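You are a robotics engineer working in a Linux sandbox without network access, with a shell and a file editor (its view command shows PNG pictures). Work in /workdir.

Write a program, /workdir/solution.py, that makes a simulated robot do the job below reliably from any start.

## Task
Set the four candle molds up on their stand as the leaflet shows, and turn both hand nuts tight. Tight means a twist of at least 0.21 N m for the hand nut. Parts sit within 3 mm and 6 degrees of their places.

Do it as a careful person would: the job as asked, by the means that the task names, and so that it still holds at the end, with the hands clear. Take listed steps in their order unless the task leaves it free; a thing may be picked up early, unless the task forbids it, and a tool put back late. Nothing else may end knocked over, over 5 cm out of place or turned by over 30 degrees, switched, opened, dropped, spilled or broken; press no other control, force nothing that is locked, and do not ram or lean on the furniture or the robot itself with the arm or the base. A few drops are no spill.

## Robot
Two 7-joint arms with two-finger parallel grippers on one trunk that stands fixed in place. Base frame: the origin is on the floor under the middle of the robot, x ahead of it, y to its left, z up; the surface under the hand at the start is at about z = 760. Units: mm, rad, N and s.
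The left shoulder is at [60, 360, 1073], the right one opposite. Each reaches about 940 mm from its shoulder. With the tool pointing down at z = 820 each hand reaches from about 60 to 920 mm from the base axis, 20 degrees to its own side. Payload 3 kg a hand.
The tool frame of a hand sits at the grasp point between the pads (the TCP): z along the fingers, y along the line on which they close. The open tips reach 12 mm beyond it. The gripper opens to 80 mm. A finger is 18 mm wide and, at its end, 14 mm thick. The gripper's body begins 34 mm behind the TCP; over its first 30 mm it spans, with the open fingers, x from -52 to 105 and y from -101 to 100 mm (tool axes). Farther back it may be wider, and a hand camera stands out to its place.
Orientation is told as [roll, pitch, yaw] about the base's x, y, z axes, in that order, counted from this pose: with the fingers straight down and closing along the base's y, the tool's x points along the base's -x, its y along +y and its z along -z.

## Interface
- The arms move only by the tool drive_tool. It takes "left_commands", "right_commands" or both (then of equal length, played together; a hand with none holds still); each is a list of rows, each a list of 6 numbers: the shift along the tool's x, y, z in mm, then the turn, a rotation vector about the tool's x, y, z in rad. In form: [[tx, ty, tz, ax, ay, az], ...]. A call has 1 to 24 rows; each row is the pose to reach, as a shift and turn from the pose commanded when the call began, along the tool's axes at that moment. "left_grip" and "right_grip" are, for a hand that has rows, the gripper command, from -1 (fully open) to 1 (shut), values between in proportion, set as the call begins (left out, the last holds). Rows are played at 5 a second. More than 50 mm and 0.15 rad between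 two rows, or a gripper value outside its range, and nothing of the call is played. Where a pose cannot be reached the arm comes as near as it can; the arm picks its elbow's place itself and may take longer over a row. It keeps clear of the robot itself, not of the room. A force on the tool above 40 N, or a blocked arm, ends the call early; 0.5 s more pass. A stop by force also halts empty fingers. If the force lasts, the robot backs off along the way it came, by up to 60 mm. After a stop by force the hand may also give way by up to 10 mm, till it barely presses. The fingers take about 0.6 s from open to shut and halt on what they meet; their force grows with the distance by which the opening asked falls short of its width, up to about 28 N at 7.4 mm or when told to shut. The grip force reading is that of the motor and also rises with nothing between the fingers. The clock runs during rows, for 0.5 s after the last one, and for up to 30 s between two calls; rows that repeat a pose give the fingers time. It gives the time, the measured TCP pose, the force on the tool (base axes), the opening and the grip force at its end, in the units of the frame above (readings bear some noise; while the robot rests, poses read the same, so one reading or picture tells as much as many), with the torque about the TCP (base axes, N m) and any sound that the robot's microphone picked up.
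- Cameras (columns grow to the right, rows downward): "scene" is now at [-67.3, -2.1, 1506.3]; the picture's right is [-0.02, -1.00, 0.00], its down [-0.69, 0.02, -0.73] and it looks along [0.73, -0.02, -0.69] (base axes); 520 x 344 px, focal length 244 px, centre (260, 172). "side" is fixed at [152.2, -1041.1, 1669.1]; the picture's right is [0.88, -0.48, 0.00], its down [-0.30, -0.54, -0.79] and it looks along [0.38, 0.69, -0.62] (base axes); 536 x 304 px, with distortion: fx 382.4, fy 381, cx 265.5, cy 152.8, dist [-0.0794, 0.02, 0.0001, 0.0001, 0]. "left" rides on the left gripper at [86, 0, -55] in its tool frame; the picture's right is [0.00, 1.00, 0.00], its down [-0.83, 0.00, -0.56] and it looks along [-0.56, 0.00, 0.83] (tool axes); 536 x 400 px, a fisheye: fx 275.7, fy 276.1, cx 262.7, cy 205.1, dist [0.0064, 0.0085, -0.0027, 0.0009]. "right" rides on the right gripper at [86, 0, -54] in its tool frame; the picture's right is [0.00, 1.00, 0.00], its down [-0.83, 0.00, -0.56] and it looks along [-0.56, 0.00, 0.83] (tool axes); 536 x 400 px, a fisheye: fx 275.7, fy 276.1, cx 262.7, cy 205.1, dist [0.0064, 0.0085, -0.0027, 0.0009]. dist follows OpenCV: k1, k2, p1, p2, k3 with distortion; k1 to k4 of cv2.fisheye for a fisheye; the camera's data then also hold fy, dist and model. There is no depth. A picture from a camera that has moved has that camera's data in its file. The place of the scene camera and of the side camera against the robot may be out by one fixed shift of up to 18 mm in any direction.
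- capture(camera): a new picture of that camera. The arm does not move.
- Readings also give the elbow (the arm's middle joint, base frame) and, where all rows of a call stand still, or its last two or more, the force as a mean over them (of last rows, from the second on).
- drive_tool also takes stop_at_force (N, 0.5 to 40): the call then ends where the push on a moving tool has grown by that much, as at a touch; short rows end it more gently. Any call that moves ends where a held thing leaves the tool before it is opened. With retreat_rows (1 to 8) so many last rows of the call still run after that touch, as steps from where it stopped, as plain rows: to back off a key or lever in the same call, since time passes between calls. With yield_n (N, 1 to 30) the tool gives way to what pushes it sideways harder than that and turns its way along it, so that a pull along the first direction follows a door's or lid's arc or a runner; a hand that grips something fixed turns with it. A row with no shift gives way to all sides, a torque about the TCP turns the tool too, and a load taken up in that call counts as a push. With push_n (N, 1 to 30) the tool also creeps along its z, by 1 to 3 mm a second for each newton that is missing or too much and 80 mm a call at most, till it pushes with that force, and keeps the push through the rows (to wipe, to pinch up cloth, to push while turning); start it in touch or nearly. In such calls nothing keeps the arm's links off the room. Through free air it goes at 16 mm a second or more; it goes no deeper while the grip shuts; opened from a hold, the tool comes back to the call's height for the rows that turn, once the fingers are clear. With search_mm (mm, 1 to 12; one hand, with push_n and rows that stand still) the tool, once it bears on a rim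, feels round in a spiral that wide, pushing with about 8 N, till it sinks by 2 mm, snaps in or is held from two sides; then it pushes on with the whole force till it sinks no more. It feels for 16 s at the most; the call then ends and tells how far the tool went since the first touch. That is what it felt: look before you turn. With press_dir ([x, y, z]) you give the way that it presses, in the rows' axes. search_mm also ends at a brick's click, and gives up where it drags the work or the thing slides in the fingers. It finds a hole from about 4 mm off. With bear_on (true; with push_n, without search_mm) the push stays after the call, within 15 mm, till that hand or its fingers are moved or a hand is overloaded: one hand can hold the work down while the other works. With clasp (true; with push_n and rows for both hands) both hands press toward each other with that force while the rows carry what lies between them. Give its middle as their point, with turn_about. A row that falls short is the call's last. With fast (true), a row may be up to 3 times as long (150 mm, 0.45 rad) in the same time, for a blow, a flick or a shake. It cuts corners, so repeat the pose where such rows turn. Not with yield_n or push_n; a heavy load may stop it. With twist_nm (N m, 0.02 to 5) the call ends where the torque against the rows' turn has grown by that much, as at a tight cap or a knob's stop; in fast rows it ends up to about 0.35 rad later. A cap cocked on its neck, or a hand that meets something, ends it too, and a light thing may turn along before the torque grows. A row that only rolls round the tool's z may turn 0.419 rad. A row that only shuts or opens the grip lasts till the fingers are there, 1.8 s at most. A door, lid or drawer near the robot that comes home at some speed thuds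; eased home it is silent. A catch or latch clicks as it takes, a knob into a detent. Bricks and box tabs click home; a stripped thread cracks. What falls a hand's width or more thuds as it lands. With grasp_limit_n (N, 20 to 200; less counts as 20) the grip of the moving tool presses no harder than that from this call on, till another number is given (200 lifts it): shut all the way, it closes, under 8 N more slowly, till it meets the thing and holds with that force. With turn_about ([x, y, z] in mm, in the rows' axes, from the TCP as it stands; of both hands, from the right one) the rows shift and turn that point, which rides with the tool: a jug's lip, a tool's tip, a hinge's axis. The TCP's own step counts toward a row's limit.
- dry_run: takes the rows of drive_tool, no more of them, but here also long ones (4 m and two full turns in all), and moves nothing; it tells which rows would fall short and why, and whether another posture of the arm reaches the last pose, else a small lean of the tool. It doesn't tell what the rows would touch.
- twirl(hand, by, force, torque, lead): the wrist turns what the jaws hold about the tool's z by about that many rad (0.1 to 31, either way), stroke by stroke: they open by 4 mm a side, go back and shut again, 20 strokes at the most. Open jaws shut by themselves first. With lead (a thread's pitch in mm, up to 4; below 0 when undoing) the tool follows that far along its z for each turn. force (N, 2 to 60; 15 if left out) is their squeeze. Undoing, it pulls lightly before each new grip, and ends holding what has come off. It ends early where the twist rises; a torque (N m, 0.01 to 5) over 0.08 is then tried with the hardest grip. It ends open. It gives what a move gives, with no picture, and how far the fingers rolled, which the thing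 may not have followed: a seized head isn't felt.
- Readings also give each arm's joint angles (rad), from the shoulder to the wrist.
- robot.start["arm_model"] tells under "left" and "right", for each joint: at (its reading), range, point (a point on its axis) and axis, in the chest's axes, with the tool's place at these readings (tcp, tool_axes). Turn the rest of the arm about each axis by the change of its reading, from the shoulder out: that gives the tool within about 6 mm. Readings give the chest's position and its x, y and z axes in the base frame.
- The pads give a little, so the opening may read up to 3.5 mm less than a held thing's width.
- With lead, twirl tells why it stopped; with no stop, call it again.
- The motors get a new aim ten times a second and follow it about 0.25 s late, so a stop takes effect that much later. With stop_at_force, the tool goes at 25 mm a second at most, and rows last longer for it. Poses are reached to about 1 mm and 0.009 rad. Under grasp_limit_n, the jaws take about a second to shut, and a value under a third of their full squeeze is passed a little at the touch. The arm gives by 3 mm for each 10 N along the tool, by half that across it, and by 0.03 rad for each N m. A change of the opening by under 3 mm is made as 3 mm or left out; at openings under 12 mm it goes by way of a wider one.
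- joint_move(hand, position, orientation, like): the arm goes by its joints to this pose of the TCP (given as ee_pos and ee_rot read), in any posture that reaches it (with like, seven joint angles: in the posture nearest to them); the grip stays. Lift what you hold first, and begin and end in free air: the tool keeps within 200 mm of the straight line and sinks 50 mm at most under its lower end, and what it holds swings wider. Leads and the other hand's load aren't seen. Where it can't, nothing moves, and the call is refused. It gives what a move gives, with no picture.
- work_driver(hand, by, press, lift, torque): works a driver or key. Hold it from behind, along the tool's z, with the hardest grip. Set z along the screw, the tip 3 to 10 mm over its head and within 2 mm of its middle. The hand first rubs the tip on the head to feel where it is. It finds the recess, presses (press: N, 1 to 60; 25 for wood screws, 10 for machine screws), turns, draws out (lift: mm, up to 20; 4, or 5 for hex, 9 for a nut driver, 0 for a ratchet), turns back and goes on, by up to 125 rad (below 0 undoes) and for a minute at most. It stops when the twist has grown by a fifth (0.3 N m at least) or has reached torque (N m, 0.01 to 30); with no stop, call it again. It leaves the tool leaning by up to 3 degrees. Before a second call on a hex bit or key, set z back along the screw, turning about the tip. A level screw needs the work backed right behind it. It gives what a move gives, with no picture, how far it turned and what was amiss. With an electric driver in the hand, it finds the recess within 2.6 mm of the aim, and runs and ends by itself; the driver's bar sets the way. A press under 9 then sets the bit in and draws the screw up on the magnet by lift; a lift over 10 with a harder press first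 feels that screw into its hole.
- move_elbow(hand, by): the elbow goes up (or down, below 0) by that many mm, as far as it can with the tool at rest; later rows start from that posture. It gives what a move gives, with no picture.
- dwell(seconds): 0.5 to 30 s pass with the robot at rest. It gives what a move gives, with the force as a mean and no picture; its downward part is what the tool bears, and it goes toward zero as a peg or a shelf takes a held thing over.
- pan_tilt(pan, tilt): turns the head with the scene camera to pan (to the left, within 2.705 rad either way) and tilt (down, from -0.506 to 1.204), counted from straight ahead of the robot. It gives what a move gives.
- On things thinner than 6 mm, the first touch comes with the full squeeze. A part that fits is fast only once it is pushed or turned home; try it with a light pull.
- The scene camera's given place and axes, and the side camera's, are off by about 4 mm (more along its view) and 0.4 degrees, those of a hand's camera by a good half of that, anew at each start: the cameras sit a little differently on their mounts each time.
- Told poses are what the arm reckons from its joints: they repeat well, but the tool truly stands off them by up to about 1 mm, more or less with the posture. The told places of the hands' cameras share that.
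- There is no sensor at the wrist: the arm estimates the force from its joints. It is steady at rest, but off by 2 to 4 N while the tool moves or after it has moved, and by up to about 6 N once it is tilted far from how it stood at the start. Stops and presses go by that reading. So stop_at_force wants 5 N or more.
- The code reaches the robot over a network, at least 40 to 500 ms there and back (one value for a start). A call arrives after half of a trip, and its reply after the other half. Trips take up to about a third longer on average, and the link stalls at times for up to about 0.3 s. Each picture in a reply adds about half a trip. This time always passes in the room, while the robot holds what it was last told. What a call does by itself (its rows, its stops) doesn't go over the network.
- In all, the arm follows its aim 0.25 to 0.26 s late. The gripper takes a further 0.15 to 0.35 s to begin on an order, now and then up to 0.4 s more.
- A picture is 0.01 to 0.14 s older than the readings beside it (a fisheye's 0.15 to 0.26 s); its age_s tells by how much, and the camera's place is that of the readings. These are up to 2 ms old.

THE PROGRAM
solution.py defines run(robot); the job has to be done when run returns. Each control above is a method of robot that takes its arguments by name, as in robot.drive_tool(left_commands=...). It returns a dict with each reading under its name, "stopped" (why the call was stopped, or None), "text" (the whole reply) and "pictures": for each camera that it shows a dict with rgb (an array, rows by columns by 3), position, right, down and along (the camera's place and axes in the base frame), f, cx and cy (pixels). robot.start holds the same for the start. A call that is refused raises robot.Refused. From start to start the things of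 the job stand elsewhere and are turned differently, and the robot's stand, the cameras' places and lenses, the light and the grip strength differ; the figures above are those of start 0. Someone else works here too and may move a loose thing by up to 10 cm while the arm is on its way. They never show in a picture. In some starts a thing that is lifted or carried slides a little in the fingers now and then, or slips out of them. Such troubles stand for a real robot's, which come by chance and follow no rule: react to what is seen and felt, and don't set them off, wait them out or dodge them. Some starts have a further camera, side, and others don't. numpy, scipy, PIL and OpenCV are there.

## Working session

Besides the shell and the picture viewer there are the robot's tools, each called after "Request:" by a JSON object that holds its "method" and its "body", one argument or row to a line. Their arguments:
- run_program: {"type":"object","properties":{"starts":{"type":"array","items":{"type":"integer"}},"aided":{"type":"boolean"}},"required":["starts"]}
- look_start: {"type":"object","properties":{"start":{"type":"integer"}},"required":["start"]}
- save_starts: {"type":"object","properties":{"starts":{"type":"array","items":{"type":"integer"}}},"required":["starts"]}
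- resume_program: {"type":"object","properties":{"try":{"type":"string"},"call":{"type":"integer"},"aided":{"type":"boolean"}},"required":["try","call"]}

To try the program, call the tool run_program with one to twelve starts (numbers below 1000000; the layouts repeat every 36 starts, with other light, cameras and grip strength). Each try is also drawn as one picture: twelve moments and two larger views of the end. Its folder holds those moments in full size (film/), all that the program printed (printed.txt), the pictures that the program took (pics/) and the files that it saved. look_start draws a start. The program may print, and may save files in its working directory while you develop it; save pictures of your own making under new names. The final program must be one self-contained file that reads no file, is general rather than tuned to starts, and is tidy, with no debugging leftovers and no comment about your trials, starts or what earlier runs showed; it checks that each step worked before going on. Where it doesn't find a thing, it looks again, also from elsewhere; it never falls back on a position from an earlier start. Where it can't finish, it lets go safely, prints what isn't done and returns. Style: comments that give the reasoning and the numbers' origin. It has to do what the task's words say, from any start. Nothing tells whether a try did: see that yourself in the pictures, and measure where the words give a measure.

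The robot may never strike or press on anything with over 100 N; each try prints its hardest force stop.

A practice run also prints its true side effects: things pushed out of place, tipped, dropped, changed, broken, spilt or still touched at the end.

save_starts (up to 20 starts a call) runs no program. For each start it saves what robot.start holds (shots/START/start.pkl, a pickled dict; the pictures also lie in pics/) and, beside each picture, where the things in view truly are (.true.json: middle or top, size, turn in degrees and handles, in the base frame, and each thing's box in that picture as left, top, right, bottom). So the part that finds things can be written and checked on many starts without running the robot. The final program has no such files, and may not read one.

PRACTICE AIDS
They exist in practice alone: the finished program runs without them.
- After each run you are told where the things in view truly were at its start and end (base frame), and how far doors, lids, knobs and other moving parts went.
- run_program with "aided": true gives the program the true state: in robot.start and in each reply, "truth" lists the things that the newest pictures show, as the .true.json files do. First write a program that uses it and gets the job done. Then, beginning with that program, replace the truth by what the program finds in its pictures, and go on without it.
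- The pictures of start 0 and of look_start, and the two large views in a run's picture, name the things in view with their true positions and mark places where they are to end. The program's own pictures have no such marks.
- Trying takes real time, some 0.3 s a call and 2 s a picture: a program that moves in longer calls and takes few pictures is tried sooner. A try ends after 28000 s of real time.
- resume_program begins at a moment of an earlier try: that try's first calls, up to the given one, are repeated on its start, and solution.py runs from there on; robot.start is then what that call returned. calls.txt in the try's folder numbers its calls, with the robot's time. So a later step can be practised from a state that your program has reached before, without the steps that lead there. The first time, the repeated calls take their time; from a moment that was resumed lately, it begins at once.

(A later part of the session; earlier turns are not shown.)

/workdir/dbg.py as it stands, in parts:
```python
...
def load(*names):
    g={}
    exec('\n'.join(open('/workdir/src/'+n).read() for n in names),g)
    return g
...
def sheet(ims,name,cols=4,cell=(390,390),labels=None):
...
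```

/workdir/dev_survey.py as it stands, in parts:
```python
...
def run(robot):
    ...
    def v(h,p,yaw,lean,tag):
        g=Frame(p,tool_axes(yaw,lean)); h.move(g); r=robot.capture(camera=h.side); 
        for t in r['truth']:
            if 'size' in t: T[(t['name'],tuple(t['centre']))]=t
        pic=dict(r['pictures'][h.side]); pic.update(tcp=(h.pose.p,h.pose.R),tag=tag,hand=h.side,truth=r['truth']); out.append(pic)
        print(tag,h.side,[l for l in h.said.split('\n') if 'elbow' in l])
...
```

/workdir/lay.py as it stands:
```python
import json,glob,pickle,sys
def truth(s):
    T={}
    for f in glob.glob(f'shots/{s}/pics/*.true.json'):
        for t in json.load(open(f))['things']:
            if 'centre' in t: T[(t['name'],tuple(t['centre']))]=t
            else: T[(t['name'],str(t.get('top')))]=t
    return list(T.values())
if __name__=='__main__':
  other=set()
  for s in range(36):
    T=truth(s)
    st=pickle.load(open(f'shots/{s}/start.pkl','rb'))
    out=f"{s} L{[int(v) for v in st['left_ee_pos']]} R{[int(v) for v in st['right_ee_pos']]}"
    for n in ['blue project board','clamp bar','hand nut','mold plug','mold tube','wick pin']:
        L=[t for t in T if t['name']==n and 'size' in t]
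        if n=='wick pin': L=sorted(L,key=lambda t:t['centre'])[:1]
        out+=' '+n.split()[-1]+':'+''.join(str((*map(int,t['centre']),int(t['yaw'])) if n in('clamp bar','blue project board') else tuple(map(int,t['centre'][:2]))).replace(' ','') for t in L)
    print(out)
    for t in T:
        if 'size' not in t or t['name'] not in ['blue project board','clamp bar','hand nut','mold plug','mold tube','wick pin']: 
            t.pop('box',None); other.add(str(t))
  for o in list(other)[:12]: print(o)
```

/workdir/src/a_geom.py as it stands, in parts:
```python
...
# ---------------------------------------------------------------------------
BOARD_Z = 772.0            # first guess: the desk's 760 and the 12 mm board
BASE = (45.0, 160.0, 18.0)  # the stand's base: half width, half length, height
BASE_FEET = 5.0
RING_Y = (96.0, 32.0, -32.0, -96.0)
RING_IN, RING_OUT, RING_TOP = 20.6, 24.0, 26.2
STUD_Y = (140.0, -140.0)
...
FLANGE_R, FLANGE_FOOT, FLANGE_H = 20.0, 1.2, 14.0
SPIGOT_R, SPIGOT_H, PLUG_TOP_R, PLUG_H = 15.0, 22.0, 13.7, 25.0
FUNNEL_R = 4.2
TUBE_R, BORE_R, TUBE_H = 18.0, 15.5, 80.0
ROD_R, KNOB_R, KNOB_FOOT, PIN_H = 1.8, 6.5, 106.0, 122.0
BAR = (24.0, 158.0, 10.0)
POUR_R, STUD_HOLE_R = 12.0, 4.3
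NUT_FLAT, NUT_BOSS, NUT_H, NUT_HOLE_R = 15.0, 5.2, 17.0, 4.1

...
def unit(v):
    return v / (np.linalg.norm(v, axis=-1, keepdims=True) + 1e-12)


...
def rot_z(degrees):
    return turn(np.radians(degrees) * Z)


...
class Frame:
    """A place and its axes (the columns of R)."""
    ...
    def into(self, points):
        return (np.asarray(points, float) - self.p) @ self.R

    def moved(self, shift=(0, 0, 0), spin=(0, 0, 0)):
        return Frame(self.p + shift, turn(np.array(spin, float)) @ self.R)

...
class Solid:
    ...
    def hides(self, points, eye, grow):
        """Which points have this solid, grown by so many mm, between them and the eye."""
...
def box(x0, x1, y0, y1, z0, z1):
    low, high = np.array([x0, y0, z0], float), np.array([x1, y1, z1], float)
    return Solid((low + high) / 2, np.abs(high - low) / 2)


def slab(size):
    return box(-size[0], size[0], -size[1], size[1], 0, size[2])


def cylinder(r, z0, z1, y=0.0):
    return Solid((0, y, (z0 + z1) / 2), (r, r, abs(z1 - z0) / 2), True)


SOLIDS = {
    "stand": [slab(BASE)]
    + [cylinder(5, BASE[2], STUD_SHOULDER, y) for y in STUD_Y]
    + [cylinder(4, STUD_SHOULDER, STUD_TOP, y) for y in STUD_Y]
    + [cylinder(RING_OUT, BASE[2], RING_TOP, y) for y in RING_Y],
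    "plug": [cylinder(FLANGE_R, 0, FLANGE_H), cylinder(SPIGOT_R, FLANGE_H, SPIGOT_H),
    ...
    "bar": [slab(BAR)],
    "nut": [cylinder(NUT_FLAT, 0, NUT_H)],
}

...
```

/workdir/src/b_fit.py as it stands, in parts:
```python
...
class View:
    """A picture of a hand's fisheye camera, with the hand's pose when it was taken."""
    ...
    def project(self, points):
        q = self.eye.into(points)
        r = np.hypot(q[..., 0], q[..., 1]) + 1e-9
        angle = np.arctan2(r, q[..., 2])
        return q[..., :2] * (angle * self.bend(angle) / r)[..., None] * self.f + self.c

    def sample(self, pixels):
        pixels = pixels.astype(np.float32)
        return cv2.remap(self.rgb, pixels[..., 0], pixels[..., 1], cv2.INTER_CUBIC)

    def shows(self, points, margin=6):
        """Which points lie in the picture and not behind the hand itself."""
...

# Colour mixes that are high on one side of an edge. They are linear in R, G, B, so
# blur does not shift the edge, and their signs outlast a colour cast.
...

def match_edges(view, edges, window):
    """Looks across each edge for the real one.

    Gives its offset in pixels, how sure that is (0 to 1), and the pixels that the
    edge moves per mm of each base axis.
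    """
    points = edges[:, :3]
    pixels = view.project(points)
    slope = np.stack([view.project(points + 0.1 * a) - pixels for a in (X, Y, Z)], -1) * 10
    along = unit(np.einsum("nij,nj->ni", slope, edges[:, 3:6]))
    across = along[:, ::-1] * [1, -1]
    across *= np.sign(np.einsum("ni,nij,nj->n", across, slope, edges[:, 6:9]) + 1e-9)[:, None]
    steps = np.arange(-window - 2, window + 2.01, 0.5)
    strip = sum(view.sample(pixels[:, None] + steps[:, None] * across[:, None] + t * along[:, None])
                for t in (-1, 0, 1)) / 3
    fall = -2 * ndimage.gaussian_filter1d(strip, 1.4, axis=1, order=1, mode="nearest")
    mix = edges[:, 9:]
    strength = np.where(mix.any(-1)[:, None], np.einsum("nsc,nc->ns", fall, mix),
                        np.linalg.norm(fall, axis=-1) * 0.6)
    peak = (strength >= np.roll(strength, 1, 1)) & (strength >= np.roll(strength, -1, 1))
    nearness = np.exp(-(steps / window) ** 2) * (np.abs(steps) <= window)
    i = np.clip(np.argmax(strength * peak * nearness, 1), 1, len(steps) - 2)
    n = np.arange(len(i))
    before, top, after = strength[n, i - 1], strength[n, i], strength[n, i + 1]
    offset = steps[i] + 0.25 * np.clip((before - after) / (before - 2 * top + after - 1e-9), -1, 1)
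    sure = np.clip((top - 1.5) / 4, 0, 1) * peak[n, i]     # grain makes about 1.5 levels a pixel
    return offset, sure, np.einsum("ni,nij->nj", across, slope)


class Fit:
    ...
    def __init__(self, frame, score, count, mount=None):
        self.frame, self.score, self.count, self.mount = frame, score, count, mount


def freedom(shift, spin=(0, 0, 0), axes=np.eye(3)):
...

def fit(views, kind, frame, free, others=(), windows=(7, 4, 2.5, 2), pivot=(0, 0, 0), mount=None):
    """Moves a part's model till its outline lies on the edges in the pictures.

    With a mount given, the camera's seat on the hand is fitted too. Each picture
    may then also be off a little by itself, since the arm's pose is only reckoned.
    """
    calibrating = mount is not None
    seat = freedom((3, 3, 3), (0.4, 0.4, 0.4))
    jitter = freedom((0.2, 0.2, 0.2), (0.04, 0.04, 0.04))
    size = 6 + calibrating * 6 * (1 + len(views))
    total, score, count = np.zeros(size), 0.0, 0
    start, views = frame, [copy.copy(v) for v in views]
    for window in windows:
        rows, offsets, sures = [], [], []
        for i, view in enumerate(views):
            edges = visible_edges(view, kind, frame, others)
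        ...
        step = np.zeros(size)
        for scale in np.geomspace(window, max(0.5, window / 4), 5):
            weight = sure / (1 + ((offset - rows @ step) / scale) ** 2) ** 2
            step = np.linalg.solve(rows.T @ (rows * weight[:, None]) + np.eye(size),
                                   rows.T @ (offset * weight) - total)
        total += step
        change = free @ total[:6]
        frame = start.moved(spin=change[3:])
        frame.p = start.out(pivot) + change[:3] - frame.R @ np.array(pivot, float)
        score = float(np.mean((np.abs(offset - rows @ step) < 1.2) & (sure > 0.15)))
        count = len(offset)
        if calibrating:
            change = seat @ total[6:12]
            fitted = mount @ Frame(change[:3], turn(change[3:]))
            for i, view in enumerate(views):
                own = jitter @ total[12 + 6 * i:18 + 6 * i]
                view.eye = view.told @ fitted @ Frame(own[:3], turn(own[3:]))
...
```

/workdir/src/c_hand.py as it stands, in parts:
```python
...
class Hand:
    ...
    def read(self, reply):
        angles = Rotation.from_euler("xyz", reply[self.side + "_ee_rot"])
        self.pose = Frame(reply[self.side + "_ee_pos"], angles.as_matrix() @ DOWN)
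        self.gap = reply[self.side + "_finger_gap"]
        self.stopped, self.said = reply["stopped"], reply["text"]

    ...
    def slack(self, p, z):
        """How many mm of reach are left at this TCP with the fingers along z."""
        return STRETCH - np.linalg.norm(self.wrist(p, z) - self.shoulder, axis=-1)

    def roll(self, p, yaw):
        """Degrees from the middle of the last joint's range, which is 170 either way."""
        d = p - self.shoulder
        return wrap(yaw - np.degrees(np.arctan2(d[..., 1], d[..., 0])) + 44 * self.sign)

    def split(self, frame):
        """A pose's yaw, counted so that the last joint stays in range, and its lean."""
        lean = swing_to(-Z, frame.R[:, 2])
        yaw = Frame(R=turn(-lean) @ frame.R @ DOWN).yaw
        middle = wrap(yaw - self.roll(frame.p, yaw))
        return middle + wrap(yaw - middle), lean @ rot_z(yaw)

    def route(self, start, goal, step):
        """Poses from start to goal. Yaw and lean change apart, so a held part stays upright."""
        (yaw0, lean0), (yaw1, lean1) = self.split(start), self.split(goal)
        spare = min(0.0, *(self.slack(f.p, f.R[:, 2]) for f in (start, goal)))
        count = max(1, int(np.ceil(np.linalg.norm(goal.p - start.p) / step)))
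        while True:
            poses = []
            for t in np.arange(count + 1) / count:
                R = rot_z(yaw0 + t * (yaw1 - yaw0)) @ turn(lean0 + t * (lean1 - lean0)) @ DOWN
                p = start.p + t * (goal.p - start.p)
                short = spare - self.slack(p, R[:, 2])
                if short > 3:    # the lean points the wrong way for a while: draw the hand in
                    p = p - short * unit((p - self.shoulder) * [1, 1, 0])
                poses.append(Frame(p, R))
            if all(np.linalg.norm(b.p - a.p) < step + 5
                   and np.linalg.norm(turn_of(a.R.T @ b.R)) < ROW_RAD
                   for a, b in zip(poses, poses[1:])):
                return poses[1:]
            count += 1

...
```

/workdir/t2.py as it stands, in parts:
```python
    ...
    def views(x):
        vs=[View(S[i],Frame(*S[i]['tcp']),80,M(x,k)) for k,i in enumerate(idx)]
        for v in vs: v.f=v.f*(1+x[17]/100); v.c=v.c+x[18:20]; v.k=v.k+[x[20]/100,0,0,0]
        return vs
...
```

```bash
cd /workdir && python3 - <<'E'
c=open('src/c_hand.py').read()
c=c.replace('''    def roll(self''','''    def within(self, frame, spare):
        """The pose, drawn toward the shoulder if it leaves less reach than that."""
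        short = max(0.0, spare - self.slack(frame.p, frame.R[:, 2]))
        return frame.moved(short * unit((self.shoulder - frame.p) * [1, 1, 0]))

    def roll(self''')
c=c.replace('''                p = start.p + t * (goal.p - start.p)
                short = spare - self.slack(p, R[:, 2])
                if short > 3:    # the lean points the wrong way for a while: draw the hand in
                    p = p - short * unit((p - self.shoulder) * [1, 1, 0])
                poses.append(Frame(p, R))
''','''                poses.append(self.within(Frame(start.p + t * (goal.p - start.p), R), spare - 3))
''')
open('src/c_hand.py','w').write(c)
E
sed -i 's/g=Frame(p,tool_axes(yaw,lean)); h.move/g=h.within(Frame(p,tool_axes(yaw,lean)),15); h.move/' dev_survey.py && cat src/a_geom.py src/b_fit.py src/c_hand.py dev_survey.py > solution.py
```

```text
(no output)
```

Request:
{"method": "run_program", "body": {
  "starts": [35],
  "aided": true
}}

```text
start 35: the program ran to its end; ended at 76 s after 43 calls; force stops 0; side effects: none; picture: runs/011_start35/film.png
truly, at the start (base frame, mm): mold plug middle [738.0, 6.0, 784.0], turned -78.0 degrees; wick pin middle [860.0, -423.0, 837.0], turned -90.0 degrees; mold tube middle [745.0, 195.0, 778.0], turned 179.0 degrees; mold plug middle [780.0, 76.0, 784.0], turned -165.0 degrees; wick pin middle [858.0, -478.0, 837.0], turned -90.0 degrees; mold tube middle [874.0, 28.0, 812.0], turned 45.0 degrees; mold plug middle [578.0, -57.0, 784.0], turned -153.0 degrees; wick pin middle [812.0, -423.0, 837.0], turned -90.0 degrees; mold tube middle [869.0, 86.0, 812.0], turned -7.0 degrees; mold plug middle [567.0, 73.0, 781.0], turned -128.0 degrees; wick pin middle [811.0, -478.0, 837.0], turned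 -90.0 degrees; mold tube middle [811.0, 137.0, 812.0], turned 176.0 degrees; clamp bar middle [670.0, -210.0, 789.0], turned -90.0 degrees; hand nut middle [637.0, -449.0, 780.0], turned 39.0 degrees; hand nut middle [661.0, -552.0, 780.0], turned -151.0 degrees; teal t-shirt middle [691.0, 439.0, 791.0], its own corners (two of the hem, then the upper outer ends) [[659.0, 428.0, 769.0], [685.0, 421.0, 761.0], [749.0, 353.0, 761.0], [664.0, 539.0, 762.0]], the middle of its top edge [735.0, 456.0, 762.0], 21% lying open
truly, at the end (base frame, mm): mold plug middle [738.0, 6.0, 784.0], turned -78.0 degrees; wick pin middle [860.0, -423.0, 837.0], turned -90.0 degrees; mold tube middle [745.0, 195.0, 778.0], turned 179.0 degrees; mold plug middle [780.0, 76.0, 784.0], turned -165.0 degrees; wick pin middle [858.0, -478.0, 837.0], turned -90.0 degrees; mold tube middle [874.0, 28.0, 812.0], turned 45.0 degrees; mold plug middle [578.0, -57.0, 784.0], turned -153.0 degrees; wick pin middle [812.0, -423.0, 837.0], turned -90.0 degrees; mold tube middle [869.0, 86.0, 812.0], turned -7.0 degrees; mold plug middle [567.0, 73.0, 781.0], turned -128.0 degrees; wick pin middle [811.0, -478.0, 837.0], turned -90.0 degrees; mold tube middle [811.0, 137.0, 812.0], turned 176.0 degrees; clamp bar middle [670.0, -210.0, 789.0], turned -90.0 degrees; hand nut middle [637.0, -449.0, 780.0], turned 39.0 degrees; hand nut middle [661.0, -552.0, 780.0], turned -151.0 degrees; teal t-shirt middle [691.0, 439.0, 791.0], its own corners (two of the hem, then the upper outer ends) [[659.0, 428.0, 769.0], [685.0, 421.0, 761.0], [749.0, 353.0, 761.0], [664.0, 539.0, 762.0]], the middle of its top edge [735.0, 456.0, 762.0], 21% lying open
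.2, 1392.8]']
time: 74.2
left_ee_pos: [660.2, 349.9, 1060.6]
left_ee_rot: [0.0, 0.002, -1.571]
left_contact_force: [-0.7, -0.8, 0.2]
left_mean force: [-0.16, -0.1, -0.01]
left_torque: [0.13, 0.05, 0.03]
left_finger_gap: 80.0
left_gripper_force: 0.0
left_joint angles: [0.375, 0.178, -0.379, 1.883, 0.072, 1.094, -1.602]
left_elbow: [193.1, 340.0, 1371.1]
right_ee_pos: [560.3, -429.7, 1060.6]
right_ee_rot: [-0.003, 0.001, 1.567]
right_contact_force: [-0.2, -0.7, -3.1]
right_mean force: [-0.29, -0.68, -3.08]
right_torque: [0.17, 0.02, 0.0]
right_finger_gap: 80.0
right_gripper_force: 0.0
right_joint angles: [-1.098, -0.195, 0.923, 2.231, 0.182, 1.033, -1.843]
right_elbow: [113.0, -319.2, 1392.8]
left joints allow a turn about the tool's z of: [2.094, -4.189]
chest position: [0.1, -0.0, 1072.9]
chest axes: [[1.0, 0.0, 0.0], [0.0, 1.0, 0.0], [0.0, 0.0, 1.0]]
head pan, tilt: [-0.136, 0.6]
time: 75.1
left_ee_pos: [660.2, 349.8, 1060.6]
left_ee_rot: [0.0, 0.002, -1.571]
left_contact_force: [-0.7, -0.8, 0.0]
left_torque: [0.13, 0.04, 0.03]
left_finger_gap: 80.0
left_gripper_force: 0.1
left_joint angles: [0.375, 0.176, -0.379, 1.883, 0.072, 1.094, -1.602]
left_elbow: [193.1, 340.0, 1371.1]
left hand out of reach, approached as far as the arm can: row 1
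right_ee_pos: [560.3, -429.7, 1060.6]
right_ee_rot: [-0.003, 0.0, 1.567]
right_contact_force: [-0.2, -0.6, -3.0]
right_torque: [0.16, 0.01, 0.0]
right_finger_gap: 80.0
right_gripper_force: 0.0
right_joint angles: [-1.098, -0.195, 0.923, 2.231, 0.182, 1.033, -1.843]
right_elbow: [113.0, -319.2, 1392.8]
chest position: [0.1, -0.0, 1072.9]
chest axes: [[1.0, 0.0, 0.0], [0.0, 1.0, 0.0], [0.0, 0.0, 1.0]]
head pan, tilt: [-0.136, 0.6]
time: 75.9
left_ee_pos: [660.2, 349.8, 1060.6]
left_ee_rot: [0.0, 0.002, -1.571]
left_contact_force: [-0.7, -0.6, 0.1]
left_torque: [0.12, 0.05, 0.03]
left_finger_gap: 80.0
left_gripper_force: 0.0
left_joint angles: [0.375, 0.176, -0.379, 1.883, 0.072, 1.094, -1.602]
left_elbow: [193.1, 340.0, 1371.1]
right_ee_pos: [560.3, -429.7, 1060.6]
right_ee_rot: [-0.003, 0.001, 1.567]
right_contact_force: [-0.4, -0.7, -2.9]
right_torque: [0.17, -0.01, -0.01]
right_finger_gap: 80.0
right_gripper_force: 0.0
right_joint angles: [-1.098, -0.195, 0.923, 2.231, 0.182, 1.033, -1.843]
right_elbow: [113.0, -319.2, 1392.8]
right hand out of reach, approached as far as the arm can: row 1
chest position: [0.1, -0.0, 1072.9]
chest axes: [[1.0, 0.0, 0.0], [0.0, 1.0, 0.0], [0.0, 0.0, 1.0]]
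head pan, tilt: [-0.136, 0.6]
```

```bash
cd /workdir && python3 - <<'E'
from dbg import *
S=pickle.load(open(f'runs/011_start35/shots.pkl','rb'))
ids=[3,7,8,11,12,13]
sheet([np.ascontiguousarray(S[i]['rgb'][::-1,::-1]) for i in ids],'v/a.png',3,(536,400),ids)
E
```

```text
(no output)
```

View /workdir/v/a.png

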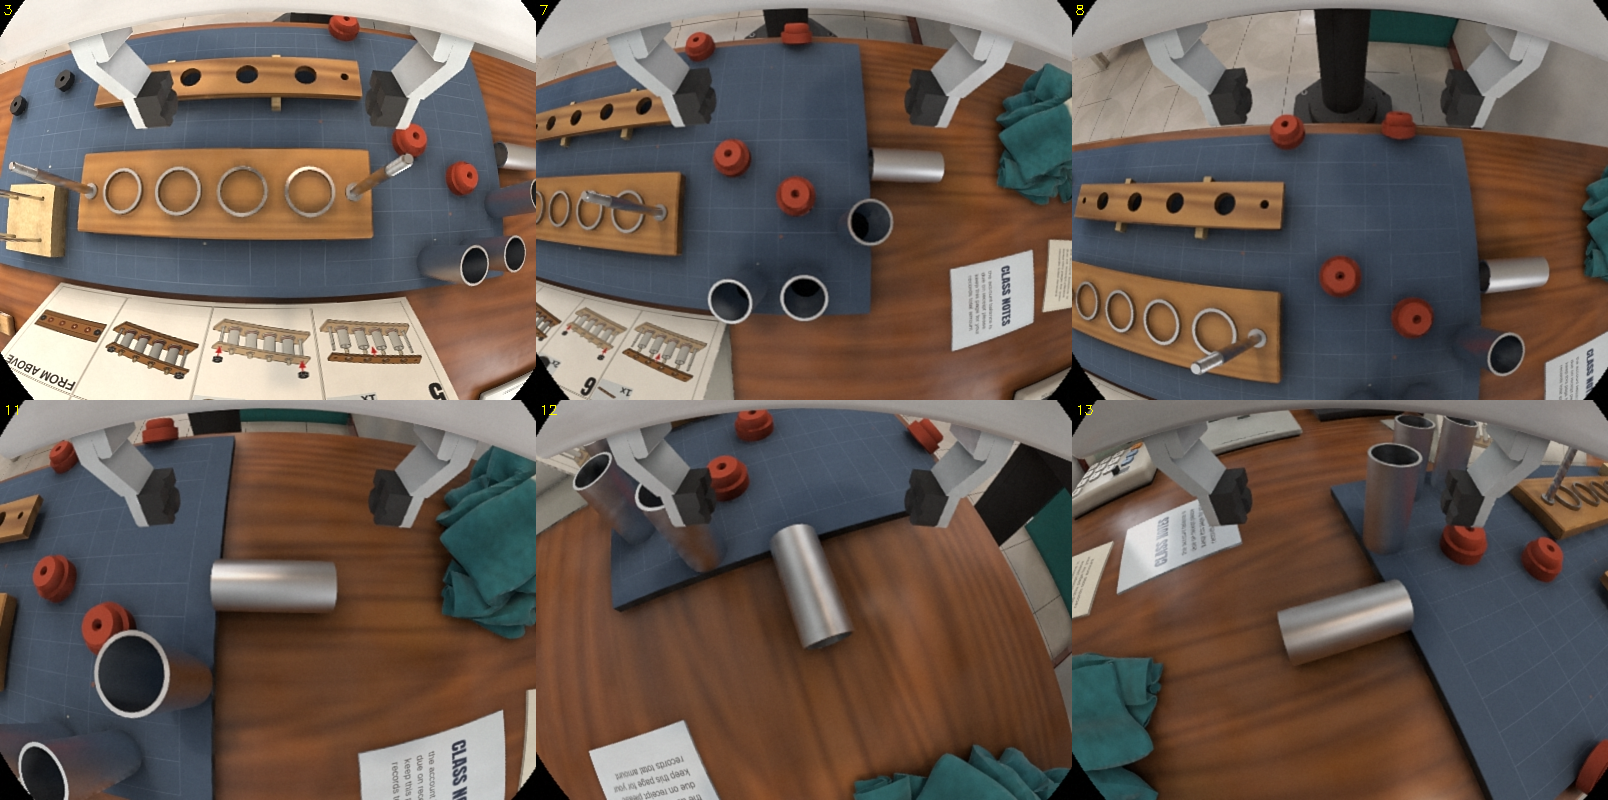

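```bash
cd /workdir && python3 - <<'E'
a=open('src/a_geom.py').read()
a=a.replace('''BOARD_Z = 772.0            # first guess: the desk's 760 and the 12 mm board
''','''DESK_Z = 760.0              # as the task gives it; the board's fit refines it
BOARD = (165.0, 365.0, 12.0)
''')
a=a.replace("NUT_FLAT, NUT_BOSS, NUT_H, NUT_HOLE_R = 15.0, 5.2, 17.0, 4.1","NUT_FLAT, NUT_H, NUT_HOLE_R, BOSS_R, BOSS_H = 15.0, 17.0, 4.1, 8.0, 5.2")
a=a.replace('''    "nut": [cylinder(NUT_FLAT, 0, NUT_H)],
}''','''    "nut": [cylinder(BOSS_R, 0, BOSS_H), cylinder(NUT_FLAT, BOSS_H, NUT_H)],
    "board": [slab(BOARD), box(53, 141, -293, -193, 0, 40)]    # with the pins' block
    + [box(-104, -36, y - 5, y + 5, 0, 24) for y in (-65, 65)],   # and the sticks under the bar
}
HEIGHT = {"stand": BASE[2], "plug": PLUG_H, "tube": TUBE_H, "pin": PIN_H, "bar": BAR[2],
          "nut": NUT_H, "board": BOARD[2]}''')
open('src/a_geom.py','w').write(a)
b=open('src/b_fit.py').read()
i=b.index('# Colour mixes'); j=b.index('def match_edges')
b=b[:i]+'''# Colour mixes that are high on the part's side of an edge; either of a pair may answer.
# They are linear in R, G, B, so blur does not shift the edge, and a colour cast keeps their signs.
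RED = np.array([1.0, -1.8, 0.0] * 2)               # a plug against anything else
WOOD = np.array([1.0, 0.0, -1.0] * 2)              # wood against the blue board
METAL = np.array([0.0, 0.0, 1.0] * 2)              # a ring's top against wood
LIGHT = np.array([0.4, 0.4, 0.2] * 2)
PALE = np.array([0.0, 0.0, 1.0, 0.7, 0.0, 0.0])    # brighter than the board or than the desk
ANY = np.zeros(6)                                  # any change of colour


def circle(r, z, mix, y=0.0, n=40):
    """Edge points as rows of place, direction, outward side and colour mix."""
    a = np.arange(n) * 2 * np.pi / n
    out = np.stack([np.cos(a), np.sin(a), 0 * a], -1)
    return np.hstack([out * r + [0, y, z], np.cross(Z, out), out, np.tile(mix, (n, 1))])


def line(a, b, out, mix, step):
    n = max(2, int(np.linalg.norm(b - a) / step))
    t = (np.arange(n)[:, None] + 1) / (n + 1)
    return np.hstack([a + t * (b - a), np.tile(np.r_[unit(b - a), out, mix], (n, 1))])


def limbs(eye, r, z0, z1, mix, step, y=0.0):
    """The two lines along which a cylinder meets its background."""
    heading = np.arctan2(eye[1] - y, eye[0])
    half = np.arccos(min(1.0, r / (np.hypot(eye[0], eye[1] - y) + 1e-9)))
    sides = [np.array([np.cos(a), np.sin(a), 0]) for a in (heading - half, heading + half)]
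    rows = np.vstack([line(s * r + [0, y, z0], s * r + [0, y, z1], s, mix, step) for s in sides])
    return rows if half > 0.2 else rows[:0]


def skyline(rim, eye, up):
    """Of the rim of a top (up 1) or a foot (up -1), the part with just one face in view."""
    ray = eye - rim[:, :3]
    rim = rim[((ray * rim[:, 6:9]).sum(-1) > 0) != (ray[:, 2] * up > 0)]
    rim[:, 8] = up
    return rim


def drum(eye, r, z0, z1, mix, n):
    return np.vstack([skyline(circle(r, z0, mix, n=n), eye, -1), limbs(eye, r, z0, z1, mix, 2.0),
                      skyline(circle(r, z1, mix, n=n), eye, 1)])


def prism(eye, corners, z0, z1, mix, step):
    ends = np.roll(corners, -1, 0)
    outs = unit(np.cross(ends - corners, Z))
    faces = ((eye - corners) * outs).sum(-1) > 0
    rows = []
    for i, (a, b) in enumerate(zip(corners, ends)):
        rows += [skyline(line(a + z * Z, b + z * Z, outs[i], mix, step), eye, up)
                 for z, up in ((z0, -1), (z1, 1))]
        if faces[i] != faces[i - 1]:
            rows.append(line(a + z0 * Z, a + z1 * Z, outs[i] + outs[i - 1], mix, step))
    return np.vstack(rows)


def rectangle(size):
    return np.array([[1, 1, 0], [-1, 1, 0], [-1, -1, 0], [1, -1, 0]]) * np.array(size)


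def outline(kind, eye):
    """The edges that a part shows to an eye, in the part's own frame."""
    rims, marks = [], []     # against the background, and on the part itself
    above, below = eye[2] > HEIGHT[kind], eye[2] < 0
    if kind == "board":
        rims = [prism(eye, rectangle(BOARD), 0, BOARD[2], -WOOD, 15.0)]
    elif kind == "stand":
        rims = [prism(eye, rectangle(BASE), BASE_FEET, BASE[2], WOOD, 6.0)]
        for y in RING_Y:
            marks += [circle(RING_OUT, RING_TOP, METAL, y), circle(RING_IN, RING_TOP, -METAL, y)]
    elif kind == "plug":
        rims = [drum(eye, FLANGE_R, FLANGE_FOOT, FLANGE_H, RED, 60),
                drum(eye, SPIGOT_R, FLANGE_H, SPIGOT_H, RED, 40),
                skyline(circle(PLUG_TOP_R, PLUG_H, RED), eye, 1)]
        marks = above * [circle(FUNNEL_R, PLUG_H, -LIGHT, n=24)]
    elif kind == "tube":
        end, far, up = (TUBE_H, 0, -1) if eye[2] > TUBE_H / 2 else (0, TUBE_H, 1)
        rims = [limbs(eye, TUBE_R, 0, TUBE_H, ANY, 5.0), skyline(circle(TUBE_R, far, ANY), eye, up)]
        if abs(unit(eye - end * Z)[2]) > 0.25 and (above or below):
            marks = [circle(TUBE_R, end, PALE), circle(BORE_R, end, -LIGHT)]
        else:
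            rims.append(skyline(circle(TUBE_R, end, ANY), eye, -up))
    elif kind == "pin":
        rims = [drum(eye, KNOB_R, KNOB_FOOT, PIN_H, LIGHT, 24),
                limbs(eye, ROD_R, 0, KNOB_FOOT, ANY, 4.0)]
    elif kind == "bar":
        rims = [prism(eye, rectangle(BAR), 0, BAR[2], WOOD, 6.0)]
        marks = [circle(POUR_R, BAR[2], -LIGHT, y, 30) for y in RING_Y]
        marks += [circle(STUD_HOLE_R, BAR[2], -LIGHT, y, 14) for y in STUD_Y]
    else:
        a = np.radians(22.5 + 45 * np.arange(8))
        corners = np.stack([np.cos(a), np.sin(a), 0 * a], -1) * NUT_FLAT / np.cos(np.pi / 8)
        rims = [prism(eye, corners, BOSS_H, NUT_H, -PALE, 1.8)]
        marks = [drum(eye, BOSS_R, 0, BOSS_H, WOOD, 24)]
        marks += above * [circle(NUT_HOLE_R, NUT_H, -LIGHT, n=20)]
        marks += below * [circle(NUT_HOLE_R, 0, -LIGHT, n=20)]
    rims = np.vstack(rims)
    if kind == "plug":       # red on red shows nothing
        for solid in SOLIDS[kind]:
            rims = rims[~solid.hides(eye + 2 * (rims[:, :3] - eye), eye, -0.3)]
    edges = np.vstack([rims] + marks)
    for solid in SOLIDS[kind]:
        edges = edges[~solid.hides(edges[:, :3], eye, -0.4)]
    return edges


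def visible_edges(view, kind, frame, others):
    """A part's edge points in the base frame, less those that something hides."""
    edges = outline(kind, frame.into(view.eye.p))
    edges = np.hstack([frame.out(edges[:, :3]), edges[:, 3:6] @ frame.R.T,
                       edges[:, 6:9] @ frame.R.T, edges[:, 9:]])
    edges = edges[view.shows(edges[:, :3])]
    # Starting 3 mm toward the eye keeps what a part stands on from hiding it.
    points = edges[:, :3] + 3 * unit(view.eye.p - edges[:, :3])
    seen = np.ones(len(edges), bool)
    for other_kind, other in others:
        q, eye = other.into(points), other.into(view.eye.p)
        for solid in SOLIDS[other_kind]:
            seen &= ~solid.hides(q, eye, 0.7)
    return edges[seen]


'''+b[j:]
b=b.replace('''    mix = edges[:, 9:]
    strength = np.where(mix.any(-1)[:, None], np.einsum("nsc,nc->ns", fall, mix),
''','''    mix = edges[:, 9:].reshape(-1, 2, 3)
    strength = np.where(mix.any((1, 2))[:, None], np.einsum("nsc,nmc->nsm", fall, mix).max(-1),
''')
b=b.replace('''        self.frame, self.score, self.count, self.mount = frame, score, count, mount
''','''        self.frame, self.score, self.count, self.mount = frame, score, count, mount
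        self.merit = count * (score - 0.5)     # points found, less points missed
''')
b=b.replace("def fit(views, kind, frame, free, others=(), windows=(7, 4, 2.5, 2), pivot=(0, 0, 0), mount=None):","def fit(views, kind, frame, free, others=(), windows=(7, 4, 2.5, 2), pivot=None, mount=None):")
b=b.replace("    calibrating = mount is not None\n","    pivot = Z * (HEIGHT[kind] / 2 if pivot is None else pivot)\n    calibrating = mount is not None\n").replace("frame.R @ np.array(pivot, float)","frame.R @ pivot")
open('src/b_fit.py','w').write(b)
E
cat > src/d_find.py <<'E'


# ---------------------------------------------------------------------------
# Finding things anywhere on the desk
# ---------------------------------------------------------------------------
CELL = 1.5     # mm; the search covers the desk as far as the arms reach
GRID = np.stack(np.meshgrid(np.arange(500, 980, CELL), np.arange(-720, 480, CELL), 0.0,
                            indexing="ij"), -1)[:, :, 0]

# How a thing stands out from above: the height over the board at which it does, the mix of
# log colours, and its shape (half width, half length, corner radius, width if only a rim).
SIGNS = {
    "board": (0, (-1, 0, 1), (BOARD[0], BOARD[1], 0, 40)),
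    "stand": (BASE[2], (1, 0, -1), (BASE[0], BASE[1], 0, 20)),
    "bar": (22, (1, 0, -1), (BAR[0], BAR[1], 0, 12)),
    "plug": (13, (1, -1, 0), (19, 19, 19, 19)),
    "nut": (9, (-0.5, 0, -0.5), (14, 14, 14, 14)),
    "tube": (TUBE_H, (0.3, 0.4, 0.3), (TUBE_R, TUBE_R, TUBE_R, 2.5)),
    "lying tube": (16, (0, 0.5, 0.5), (12, 39, 0, 12)),
    "pin": (118, (0.5, 1, -0.7), (KNOB_R, KNOB_R, KNOB_R, KNOB_R)),
    "lying pin": (6, (0.5, 1, -0.7), (KNOB_R, KNOB_R, KNOB_R, KNOB_R)),
}


def stencil(shape, yaw):
    """Weights that take a shape's mean, less the mean of what lies close round it."""
    wide, long, corner, rim = shape
    band = 2.5 if rim < 4 else 5.0 if wide < 20 else 12.0
    n = int((np.hypot(wide, long) + 2 * band) / CELL)
    xy = np.mgrid[-n:n + 1, -n:n + 1].transpose(1, 2, 0) * CELL @ rot_z(yaw)[:2, :2]
    q = np.abs(xy) - [wide - corner, long - corner]
    d = np.linalg.norm(np.maximum(q, 0), axis=-1) + np.minimum(q.max(-1), 0) - corner
    inside, around = (d <= 0) & (d >= -rim), (d > band / 2) & (d < band * 1.5)
    if rim < 4:      # a tube's bore is darker than its rim too
        around |= (d < -rim - 1) & (d > -rim - 5)
    return (inside / inside.sum() - around / around.sum()).astype(np.float32)


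def spots(views, sign, floor, count):
    """The likeliest places of a thing, best first, as frames on the board's level."""
    height, mix, shape = SIGNS[sign]
    points = GRID + (floor + height) * Z
    total, weights = 0.0, 0.0
    for view in views:
        coarse = points[2::4, 2::4]
        seen = view.shows(coarse.reshape(-1, 3)).reshape(coarse.shape[:2])
        near = (200 / np.linalg.norm(coarse - view.eye.p, axis=-1)) ** 3
        weight = cv2.resize(seen * near, points.shape[1::-1])
        total += weight * (np.log(np.maximum(view.sample(view.project(points)), 0) + 12) @ mix)
        weights += weight
    # The views agree only on what really lies at this height; the rest is smeared.
    seen = (weights > 0.03).astype(np.float32)
    picture = (total / (weights + 1e-6)).astype(np.float32) * seen
    yaws = [0] if shape[0] == shape[1] else np.arange(-90, 90, 15 if shape[1] < 50 else 3)
    best, best_yaw = np.full(seen.shape, -9.0), np.zeros(seen.shape)
    for yaw in yaws:
        weight, answer = stencil(shape, yaw), 0.0
        for side in (1, -1):
            part = np.maximum(side * weight, 0)
            cover = cv2.filter2D(seen, -1, part, borderType=cv2.BORDER_CONSTANT)
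            mean = cv2.filter2D(picture, -1, part, borderType=cv2.BORDER_CONSTANT) / (cover + 1e-3)
            answer += np.where(cover > 0.6, side * mean, -9)
        best_yaw[answer > best] = yaw
        best = np.maximum(best, answer)
    found = []
    while len(found) < count and best.max() > 0.08:
        i = np.unravel_index(np.argmax(best), best.shape)
        found.append(Frame(GRID[i] + floor * Z, rot_z(best_yaw[i])))
        found[-1].strength = best[i]
        best[np.linalg.norm(GRID - GRID[i], axis=-1) < max(20, shape[0] * 1.3)] = -9
    return found
E
cat > t6.py <<'E'
from dbg import *
import sys,time
from lay import truth
np.set_printoptions(precision=2,suppress=True,linewidth=200)
g=load('a_geom.py','b_fit.py','c_hand.py','d_find.py'); globals().update(g)
def dataset(run):
    import os
    if os.path.exists(f'runs/{run}/views.pkl'):
        out=[]
        for d in pickle.load(open(f'runs/{run}/views.pkl','rb')):
            v=View.__new__(View); v.__dict__.update({k:(Frame(*x) if isinstance(x,tuple) else x) for k,x in d.items()}); v.rgb=v.rgb.astype(np.float32); out.append(v)
        return out
    out=[]
    for s in pickle.load(open(f'runs/{run}/shots.pkl','rb')):
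        v=View(s,Frame(*s['tcp']),80,Frame()); v.tag=s['tag']; v.side=s['hand']; out.append(v)
    return out
RUNS=['008_start9','008_start30','009_start12','009_start17','009_start32','011_start35']
NAME={'plug':'mold plug','tube':'mold tube','nut':'hand nut','pin':'wick pin','bar':'clamp bar','lying tube':'mold tube'}
if __name__=='__main__':
  for run in RUNS:
    V=dataset(run); T=truth(int(run.split('start')[1])%36); vs=[v for v in V if v.tag in('first','r','l')]
    print(run)
    for sign in SIGNS:
        t=time.time(); S=spots(vs if sign!='stand' else vs[:1],sign,772,2 if sign in('board','stand','bar') else 7)
        tr=np.array([t['centre'][:2] for t in T if t['name']==NAME.get(sign)]+[[0,0]])
        print('  ',sign,'%.1fs'%(time.time()-t),' '.join('%.2f:'%f.strength+('OK%.0f'%d if (d:=np.linalg.norm(tr-f.p[:2],axis=1).min())<12 else '(%d,%d,%d)'%(*f.p[:2],f.yaw)) for f in S))
E
python3 t6.py
```

```text
008_start9
   board 9.1s 0.72:(746,-109,0) 0.29:(750,-417,3)
   stand 3.3s 0.88:(797,-108,0) 0.60:(797,-49,0)
   bar 3.5s 0.90:OK1 0.73:(671,-141,0)
   plug 0.5s 0.72:OK0 0.70:OK2 0.67:OK2 0.52:OK9 0.26:(719,414,0) 0.25:(657,430,0) 0.24:(789,433,0)
   nut 0.5s 0.58:(666,-15,0) 0.50:(666,-142,0) 0.50:(668,-207,0) 0.50:(666,-79,0) 0.42:(878,97,0) 0.35:(963,463,0) 0.34:OK5
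   tube 0.5s 0.82:OK0 0.79:OK1 0.75:OK2 0.68:OK0 0.18:(770,-193,0) 0.17:(788,136,0) 0.16:(770,-145,0)
   lying tube 1.2s 0.54:(696,466,29) 0.52:(908,457,-89) 0.52:(866,426,0) 0.49:(887,456,-89) 0.46:(728,460,-45) 0.43:(938,432,0) 0.41:(869,369,0)
   pin 0.5s 0.56:(518,-166,0) 0.52:(510,49,0) 0.48:(911,-571,0) 0.47:(518,-415,0) 0.45:(713,42,0) 0.44:(927,-555,0) 0.42:OK4
   lying pin 0.5s 0.58:(911,-690,0) 0.42:(687,40,0) 0.41:(761,42,0) 0.40:(687,-15,0) 0.38:(686,-82,0) 0.38:(639,-46,0) 0.38:(699,-45,0)
008_start30
   board 9.6s 0.69:(744,-159,0) 0.32:(746,-396,0)
   stand 3.2s 0.87:(795,-160,0) 0.58:(795,-219,0)
   bar 3.5s 0.87:OK1 0.71:(671,-129,0)
   plug 0.5s 0.72:OK0 0.70:OK0 0.66:OK0 0.38:OK8 0.28:(801,471,0) 0.25:(594,456,0) 0.24:(615,438,0)
   nut 0.5s 0.56:(666,-195,0) 0.56:(666,-66,0) 0.54:(666,-130,0) 0.48:(666,-259,0) 0.41:(875,129,0) 0.41:(897,445,0) 0.41:(836,193,0)
   tube 0.5s 0.87:OK1 0.86:OK1 0.84:OK0 0.77:OK2 0.30:(839,150,0) 0.20:(846,105,0) 0.18:(768,-184,0)
   lying tube 1.2s 0.66:(879,465,-89) 0.62:(900,465,-89) 0.49:(858,465,-89) 0.45:(890,412,-89) 0.44:(911,414,-89) 0.44:(864,384,0) 0.42:(920,472,-59)
   pin 0.5s 0.58:(926,-556,0) 0.47:OK1 0.44:(519,-423,0) 0.44:(516,-165,0) 0.42:(882,-591,0) 0.42:(785,-459,0) 0.40:(533,-88,0)
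   lying pin 0.5s 0.42:(686,-66,0) 0.42:(686,-133,0) 0.41:(686,-12,0) 0.41:(686,-199,0) 0.39:(761,-9,0) 0.38:(684,-252,0) 0.36:(699,-96,0)
009_start12
   board 8.3s 0.68:(744,-159,0) 0.35:(744,-412,0)
   stand 3.2s 0.90:(794,-157,0) 0.61:(794,-99,0)
   bar 3.5s 0.87:OK1 0.70:(669,-192,0)
   plug 0.5s 0.72:OK2 0.72:OK1 0.57:OK1 0.50:OK3 0.26:(803,471,0) 0.25:(615,441,0) 0.24:(591,459,0)
   nut 0.5s 0.59:(665,-193,0) 0.54:(665,-258,0) 0.53:(666,-67,0) 0.49:(665,-127,0) 0.47:OK2 0.44:(899,448,0) 0.44:(870,138,0)
   tube 0.5s 0.98:OK2 0.80:OK2 0.77:OK3 0.70:OK2 0.21:(854,103,0) 0.21:(822,-700,0) 0.18:(894,396,0)
   lying tube 1.2s 0.87:(899,465,-89) 0.75:(878,465,-89) 0.59:(920,465,-89) 0.57:(858,471,75) 0.49:(866,385,0) 0.48:(909,417,-89) 0.47:(888,415,-89)
   pin 0.5s 0.63:(923,-559,0) 0.50:(521,-424,0) 0.50:(881,-591,0) 0.47:(975,45,0) 0.45:OK1 0.45:(504,-498,0) 0.44:(660,-223,0)
   lying pin 0.5s 0.43:(684,-130,0) 0.42:(684,-199,0) 0.41:(684,-64,0) 0.41:(686,-12,0) 0.40:(683,-250,0) 0.39:(560,-145,0) 0.36:(761,-9,0)
009_start17
   board 7.6s 0.73:(743,-60,0) 0.37:(743,174,0)
   stand 3.2s 0.91:(795,-61,0) 0.69:(795,18,0)
   bar 3.4s 0.91:OK2 0.73:(671,-93,0)
   plug 0.5s 0.72:OK0 0.72:OK1 0.71:OK1 0.48:OK3 0.24:(843,-676,0) 0.19:(770,85,0) 0.19:(830,85,0)
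   nut 0.5s 0.53:(666,-94,0) 0.47:(666,-159,0) 0.45:(665,33,0) 0.42:(665,-28,0) 0.41:OK6 0.34:(879,214,0) 0.33:(627,-108,0)
   tube 0.5s 0.78:OK2 0.65:OK1 0.34:OK3 0.31:OK4 0.21:(512,-261,0) 0.18:(858,187,0) 0.18:(900,447,0)
   lying tube 1.2s 0.42:(921,111,0) 0.41:(921,13,0) 0.39:(921,34,0) 0.38:(866,432,15) 0.36:(921,84,0) 0.36:(921,55,0) 0.36:(921,-7,0)
   pin 0.5s 0.67:(525,144,0) 0.59:(545,148,0) 0.57:(926,-459,0) 0.51:(528,79,0) 0.49:OK2 0.48:(975,144,0) 0.45:(566,150,0)
   lying pin 0.5s 0.49:(822,-712,0) 0.47:(824,-691,0) 0.41:(684,-103,0) 0.38:(684,-33,0) 0.38:(822,-670,0) 0.37:(684,-153,0) 0.37:(684,36,0)
009_start32
   board 8.4s 0.72:(741,-111,0) 0.34:(741,-420,0)
   stand 3.1s 0.91:(798,-111,0) 0.62:(798,-52,0)
   bar 3.4s 0.91:OK2 0.73:(668,-142,0)
   plug 0.5s 0.73:OK2 0.72:OK2 0.56:OK1 0.49:OK3 0.23:(714,418,0) 0.23:(783,438,0) 0.21:(650,436,0)
   nut 0.5s 0.44:OK2 0.42:OK1 0.40:(665,-145,0) 0.39:(962,466,0) 0.38:(665,-19,0) 0.37:(663,-210,0) 0.36:(872,181,0)
   tube 0.5s 0.66:OK3 0.60:OK2 0.59:OK2 0.57:OK2 0.20:(821,-655,0) 0.15:(852,447,0) 0.14:(770,-136,0)
   lying tube 1.1s 0.50:(695,466,15) 0.46:(861,433,0) 0.44:(933,466,0) 0.43:(885,460,-89) 0.43:(921,61,0) 0.40:(722,465,-45) 0.40:(921,-37,0)
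   pin 0.5s 0.63:(917,-514,0) 0.61:(512,105,0) 0.51:OK3 0.46:(518,-124,0) 0.45:(885,-543,0) 0.45:(510,136,0) 0.44:(515,-427,0)
   lying pin 0.5s 0.37:(899,-699,0) 0.36:(596,-325,0) 0.34:(684,-154,0) 0.32:(683,-223,0) 0.32:(761,39,0) 0.32:(683,-85,0) 0.32:(683,37,0)
011_start35
   board 7.7s 0.72:(747,-210,0) 0.38:(747,-439,0)
   stand 3.2s 0.91:(795,-210,0) 0.61:(795,-268,0)
   bar 3.5s 0.89:OK2 0.72:(672,-178,0)
   plug 0.5s 0.76:OK1 0.75:OK0 0.60:OK7 0.55:OK2 0.30:(798,427,0) 0.25:(596,406,0) 0.23:(618,384,0)
   nut 0.5s 0.66:(668,-115,0) 0.65:(668,-244,0) 0.59:(668,-180,0) 0.57:(668,-307,0) 0.43:(879,85,0) 0.39:(744,150,0) 0.37:(900,390,0)
   tube 0.5s 0.83:OK1 0.73:OK0 0.67:OK1 0.20:(770,-234,0) 0.20:(792,-307,0) 0.19:(941,-664,0) 0.17:(770,-282,0)
   lying tube 1.2s 0.74:OK6 0.59:(926,429,0) 0.48:(897,406,-89) 0.46:(855,426,0) 0.45:(908,358,-89) 0.45:(749,217,15) 0.43:(878,411,75)
   pin 0.5s 0.60:(929,-607,0) 0.59:(542,-429,0) 0.53:(519,-220,0) 0.52:(515,-22,0) 0.51:(519,-469,0) 0.50:OK1 0.47:(513,52,0)
   lying pin 0.5s 0.45:(687,-121,0) 0.43:(641,-147,0) 0.43:(701,-274,0) 0.42:(701,-147,0) 0.42:(687,-186,0) 0.41:(762,-58,0) 0.41:(686,-253,0)
```

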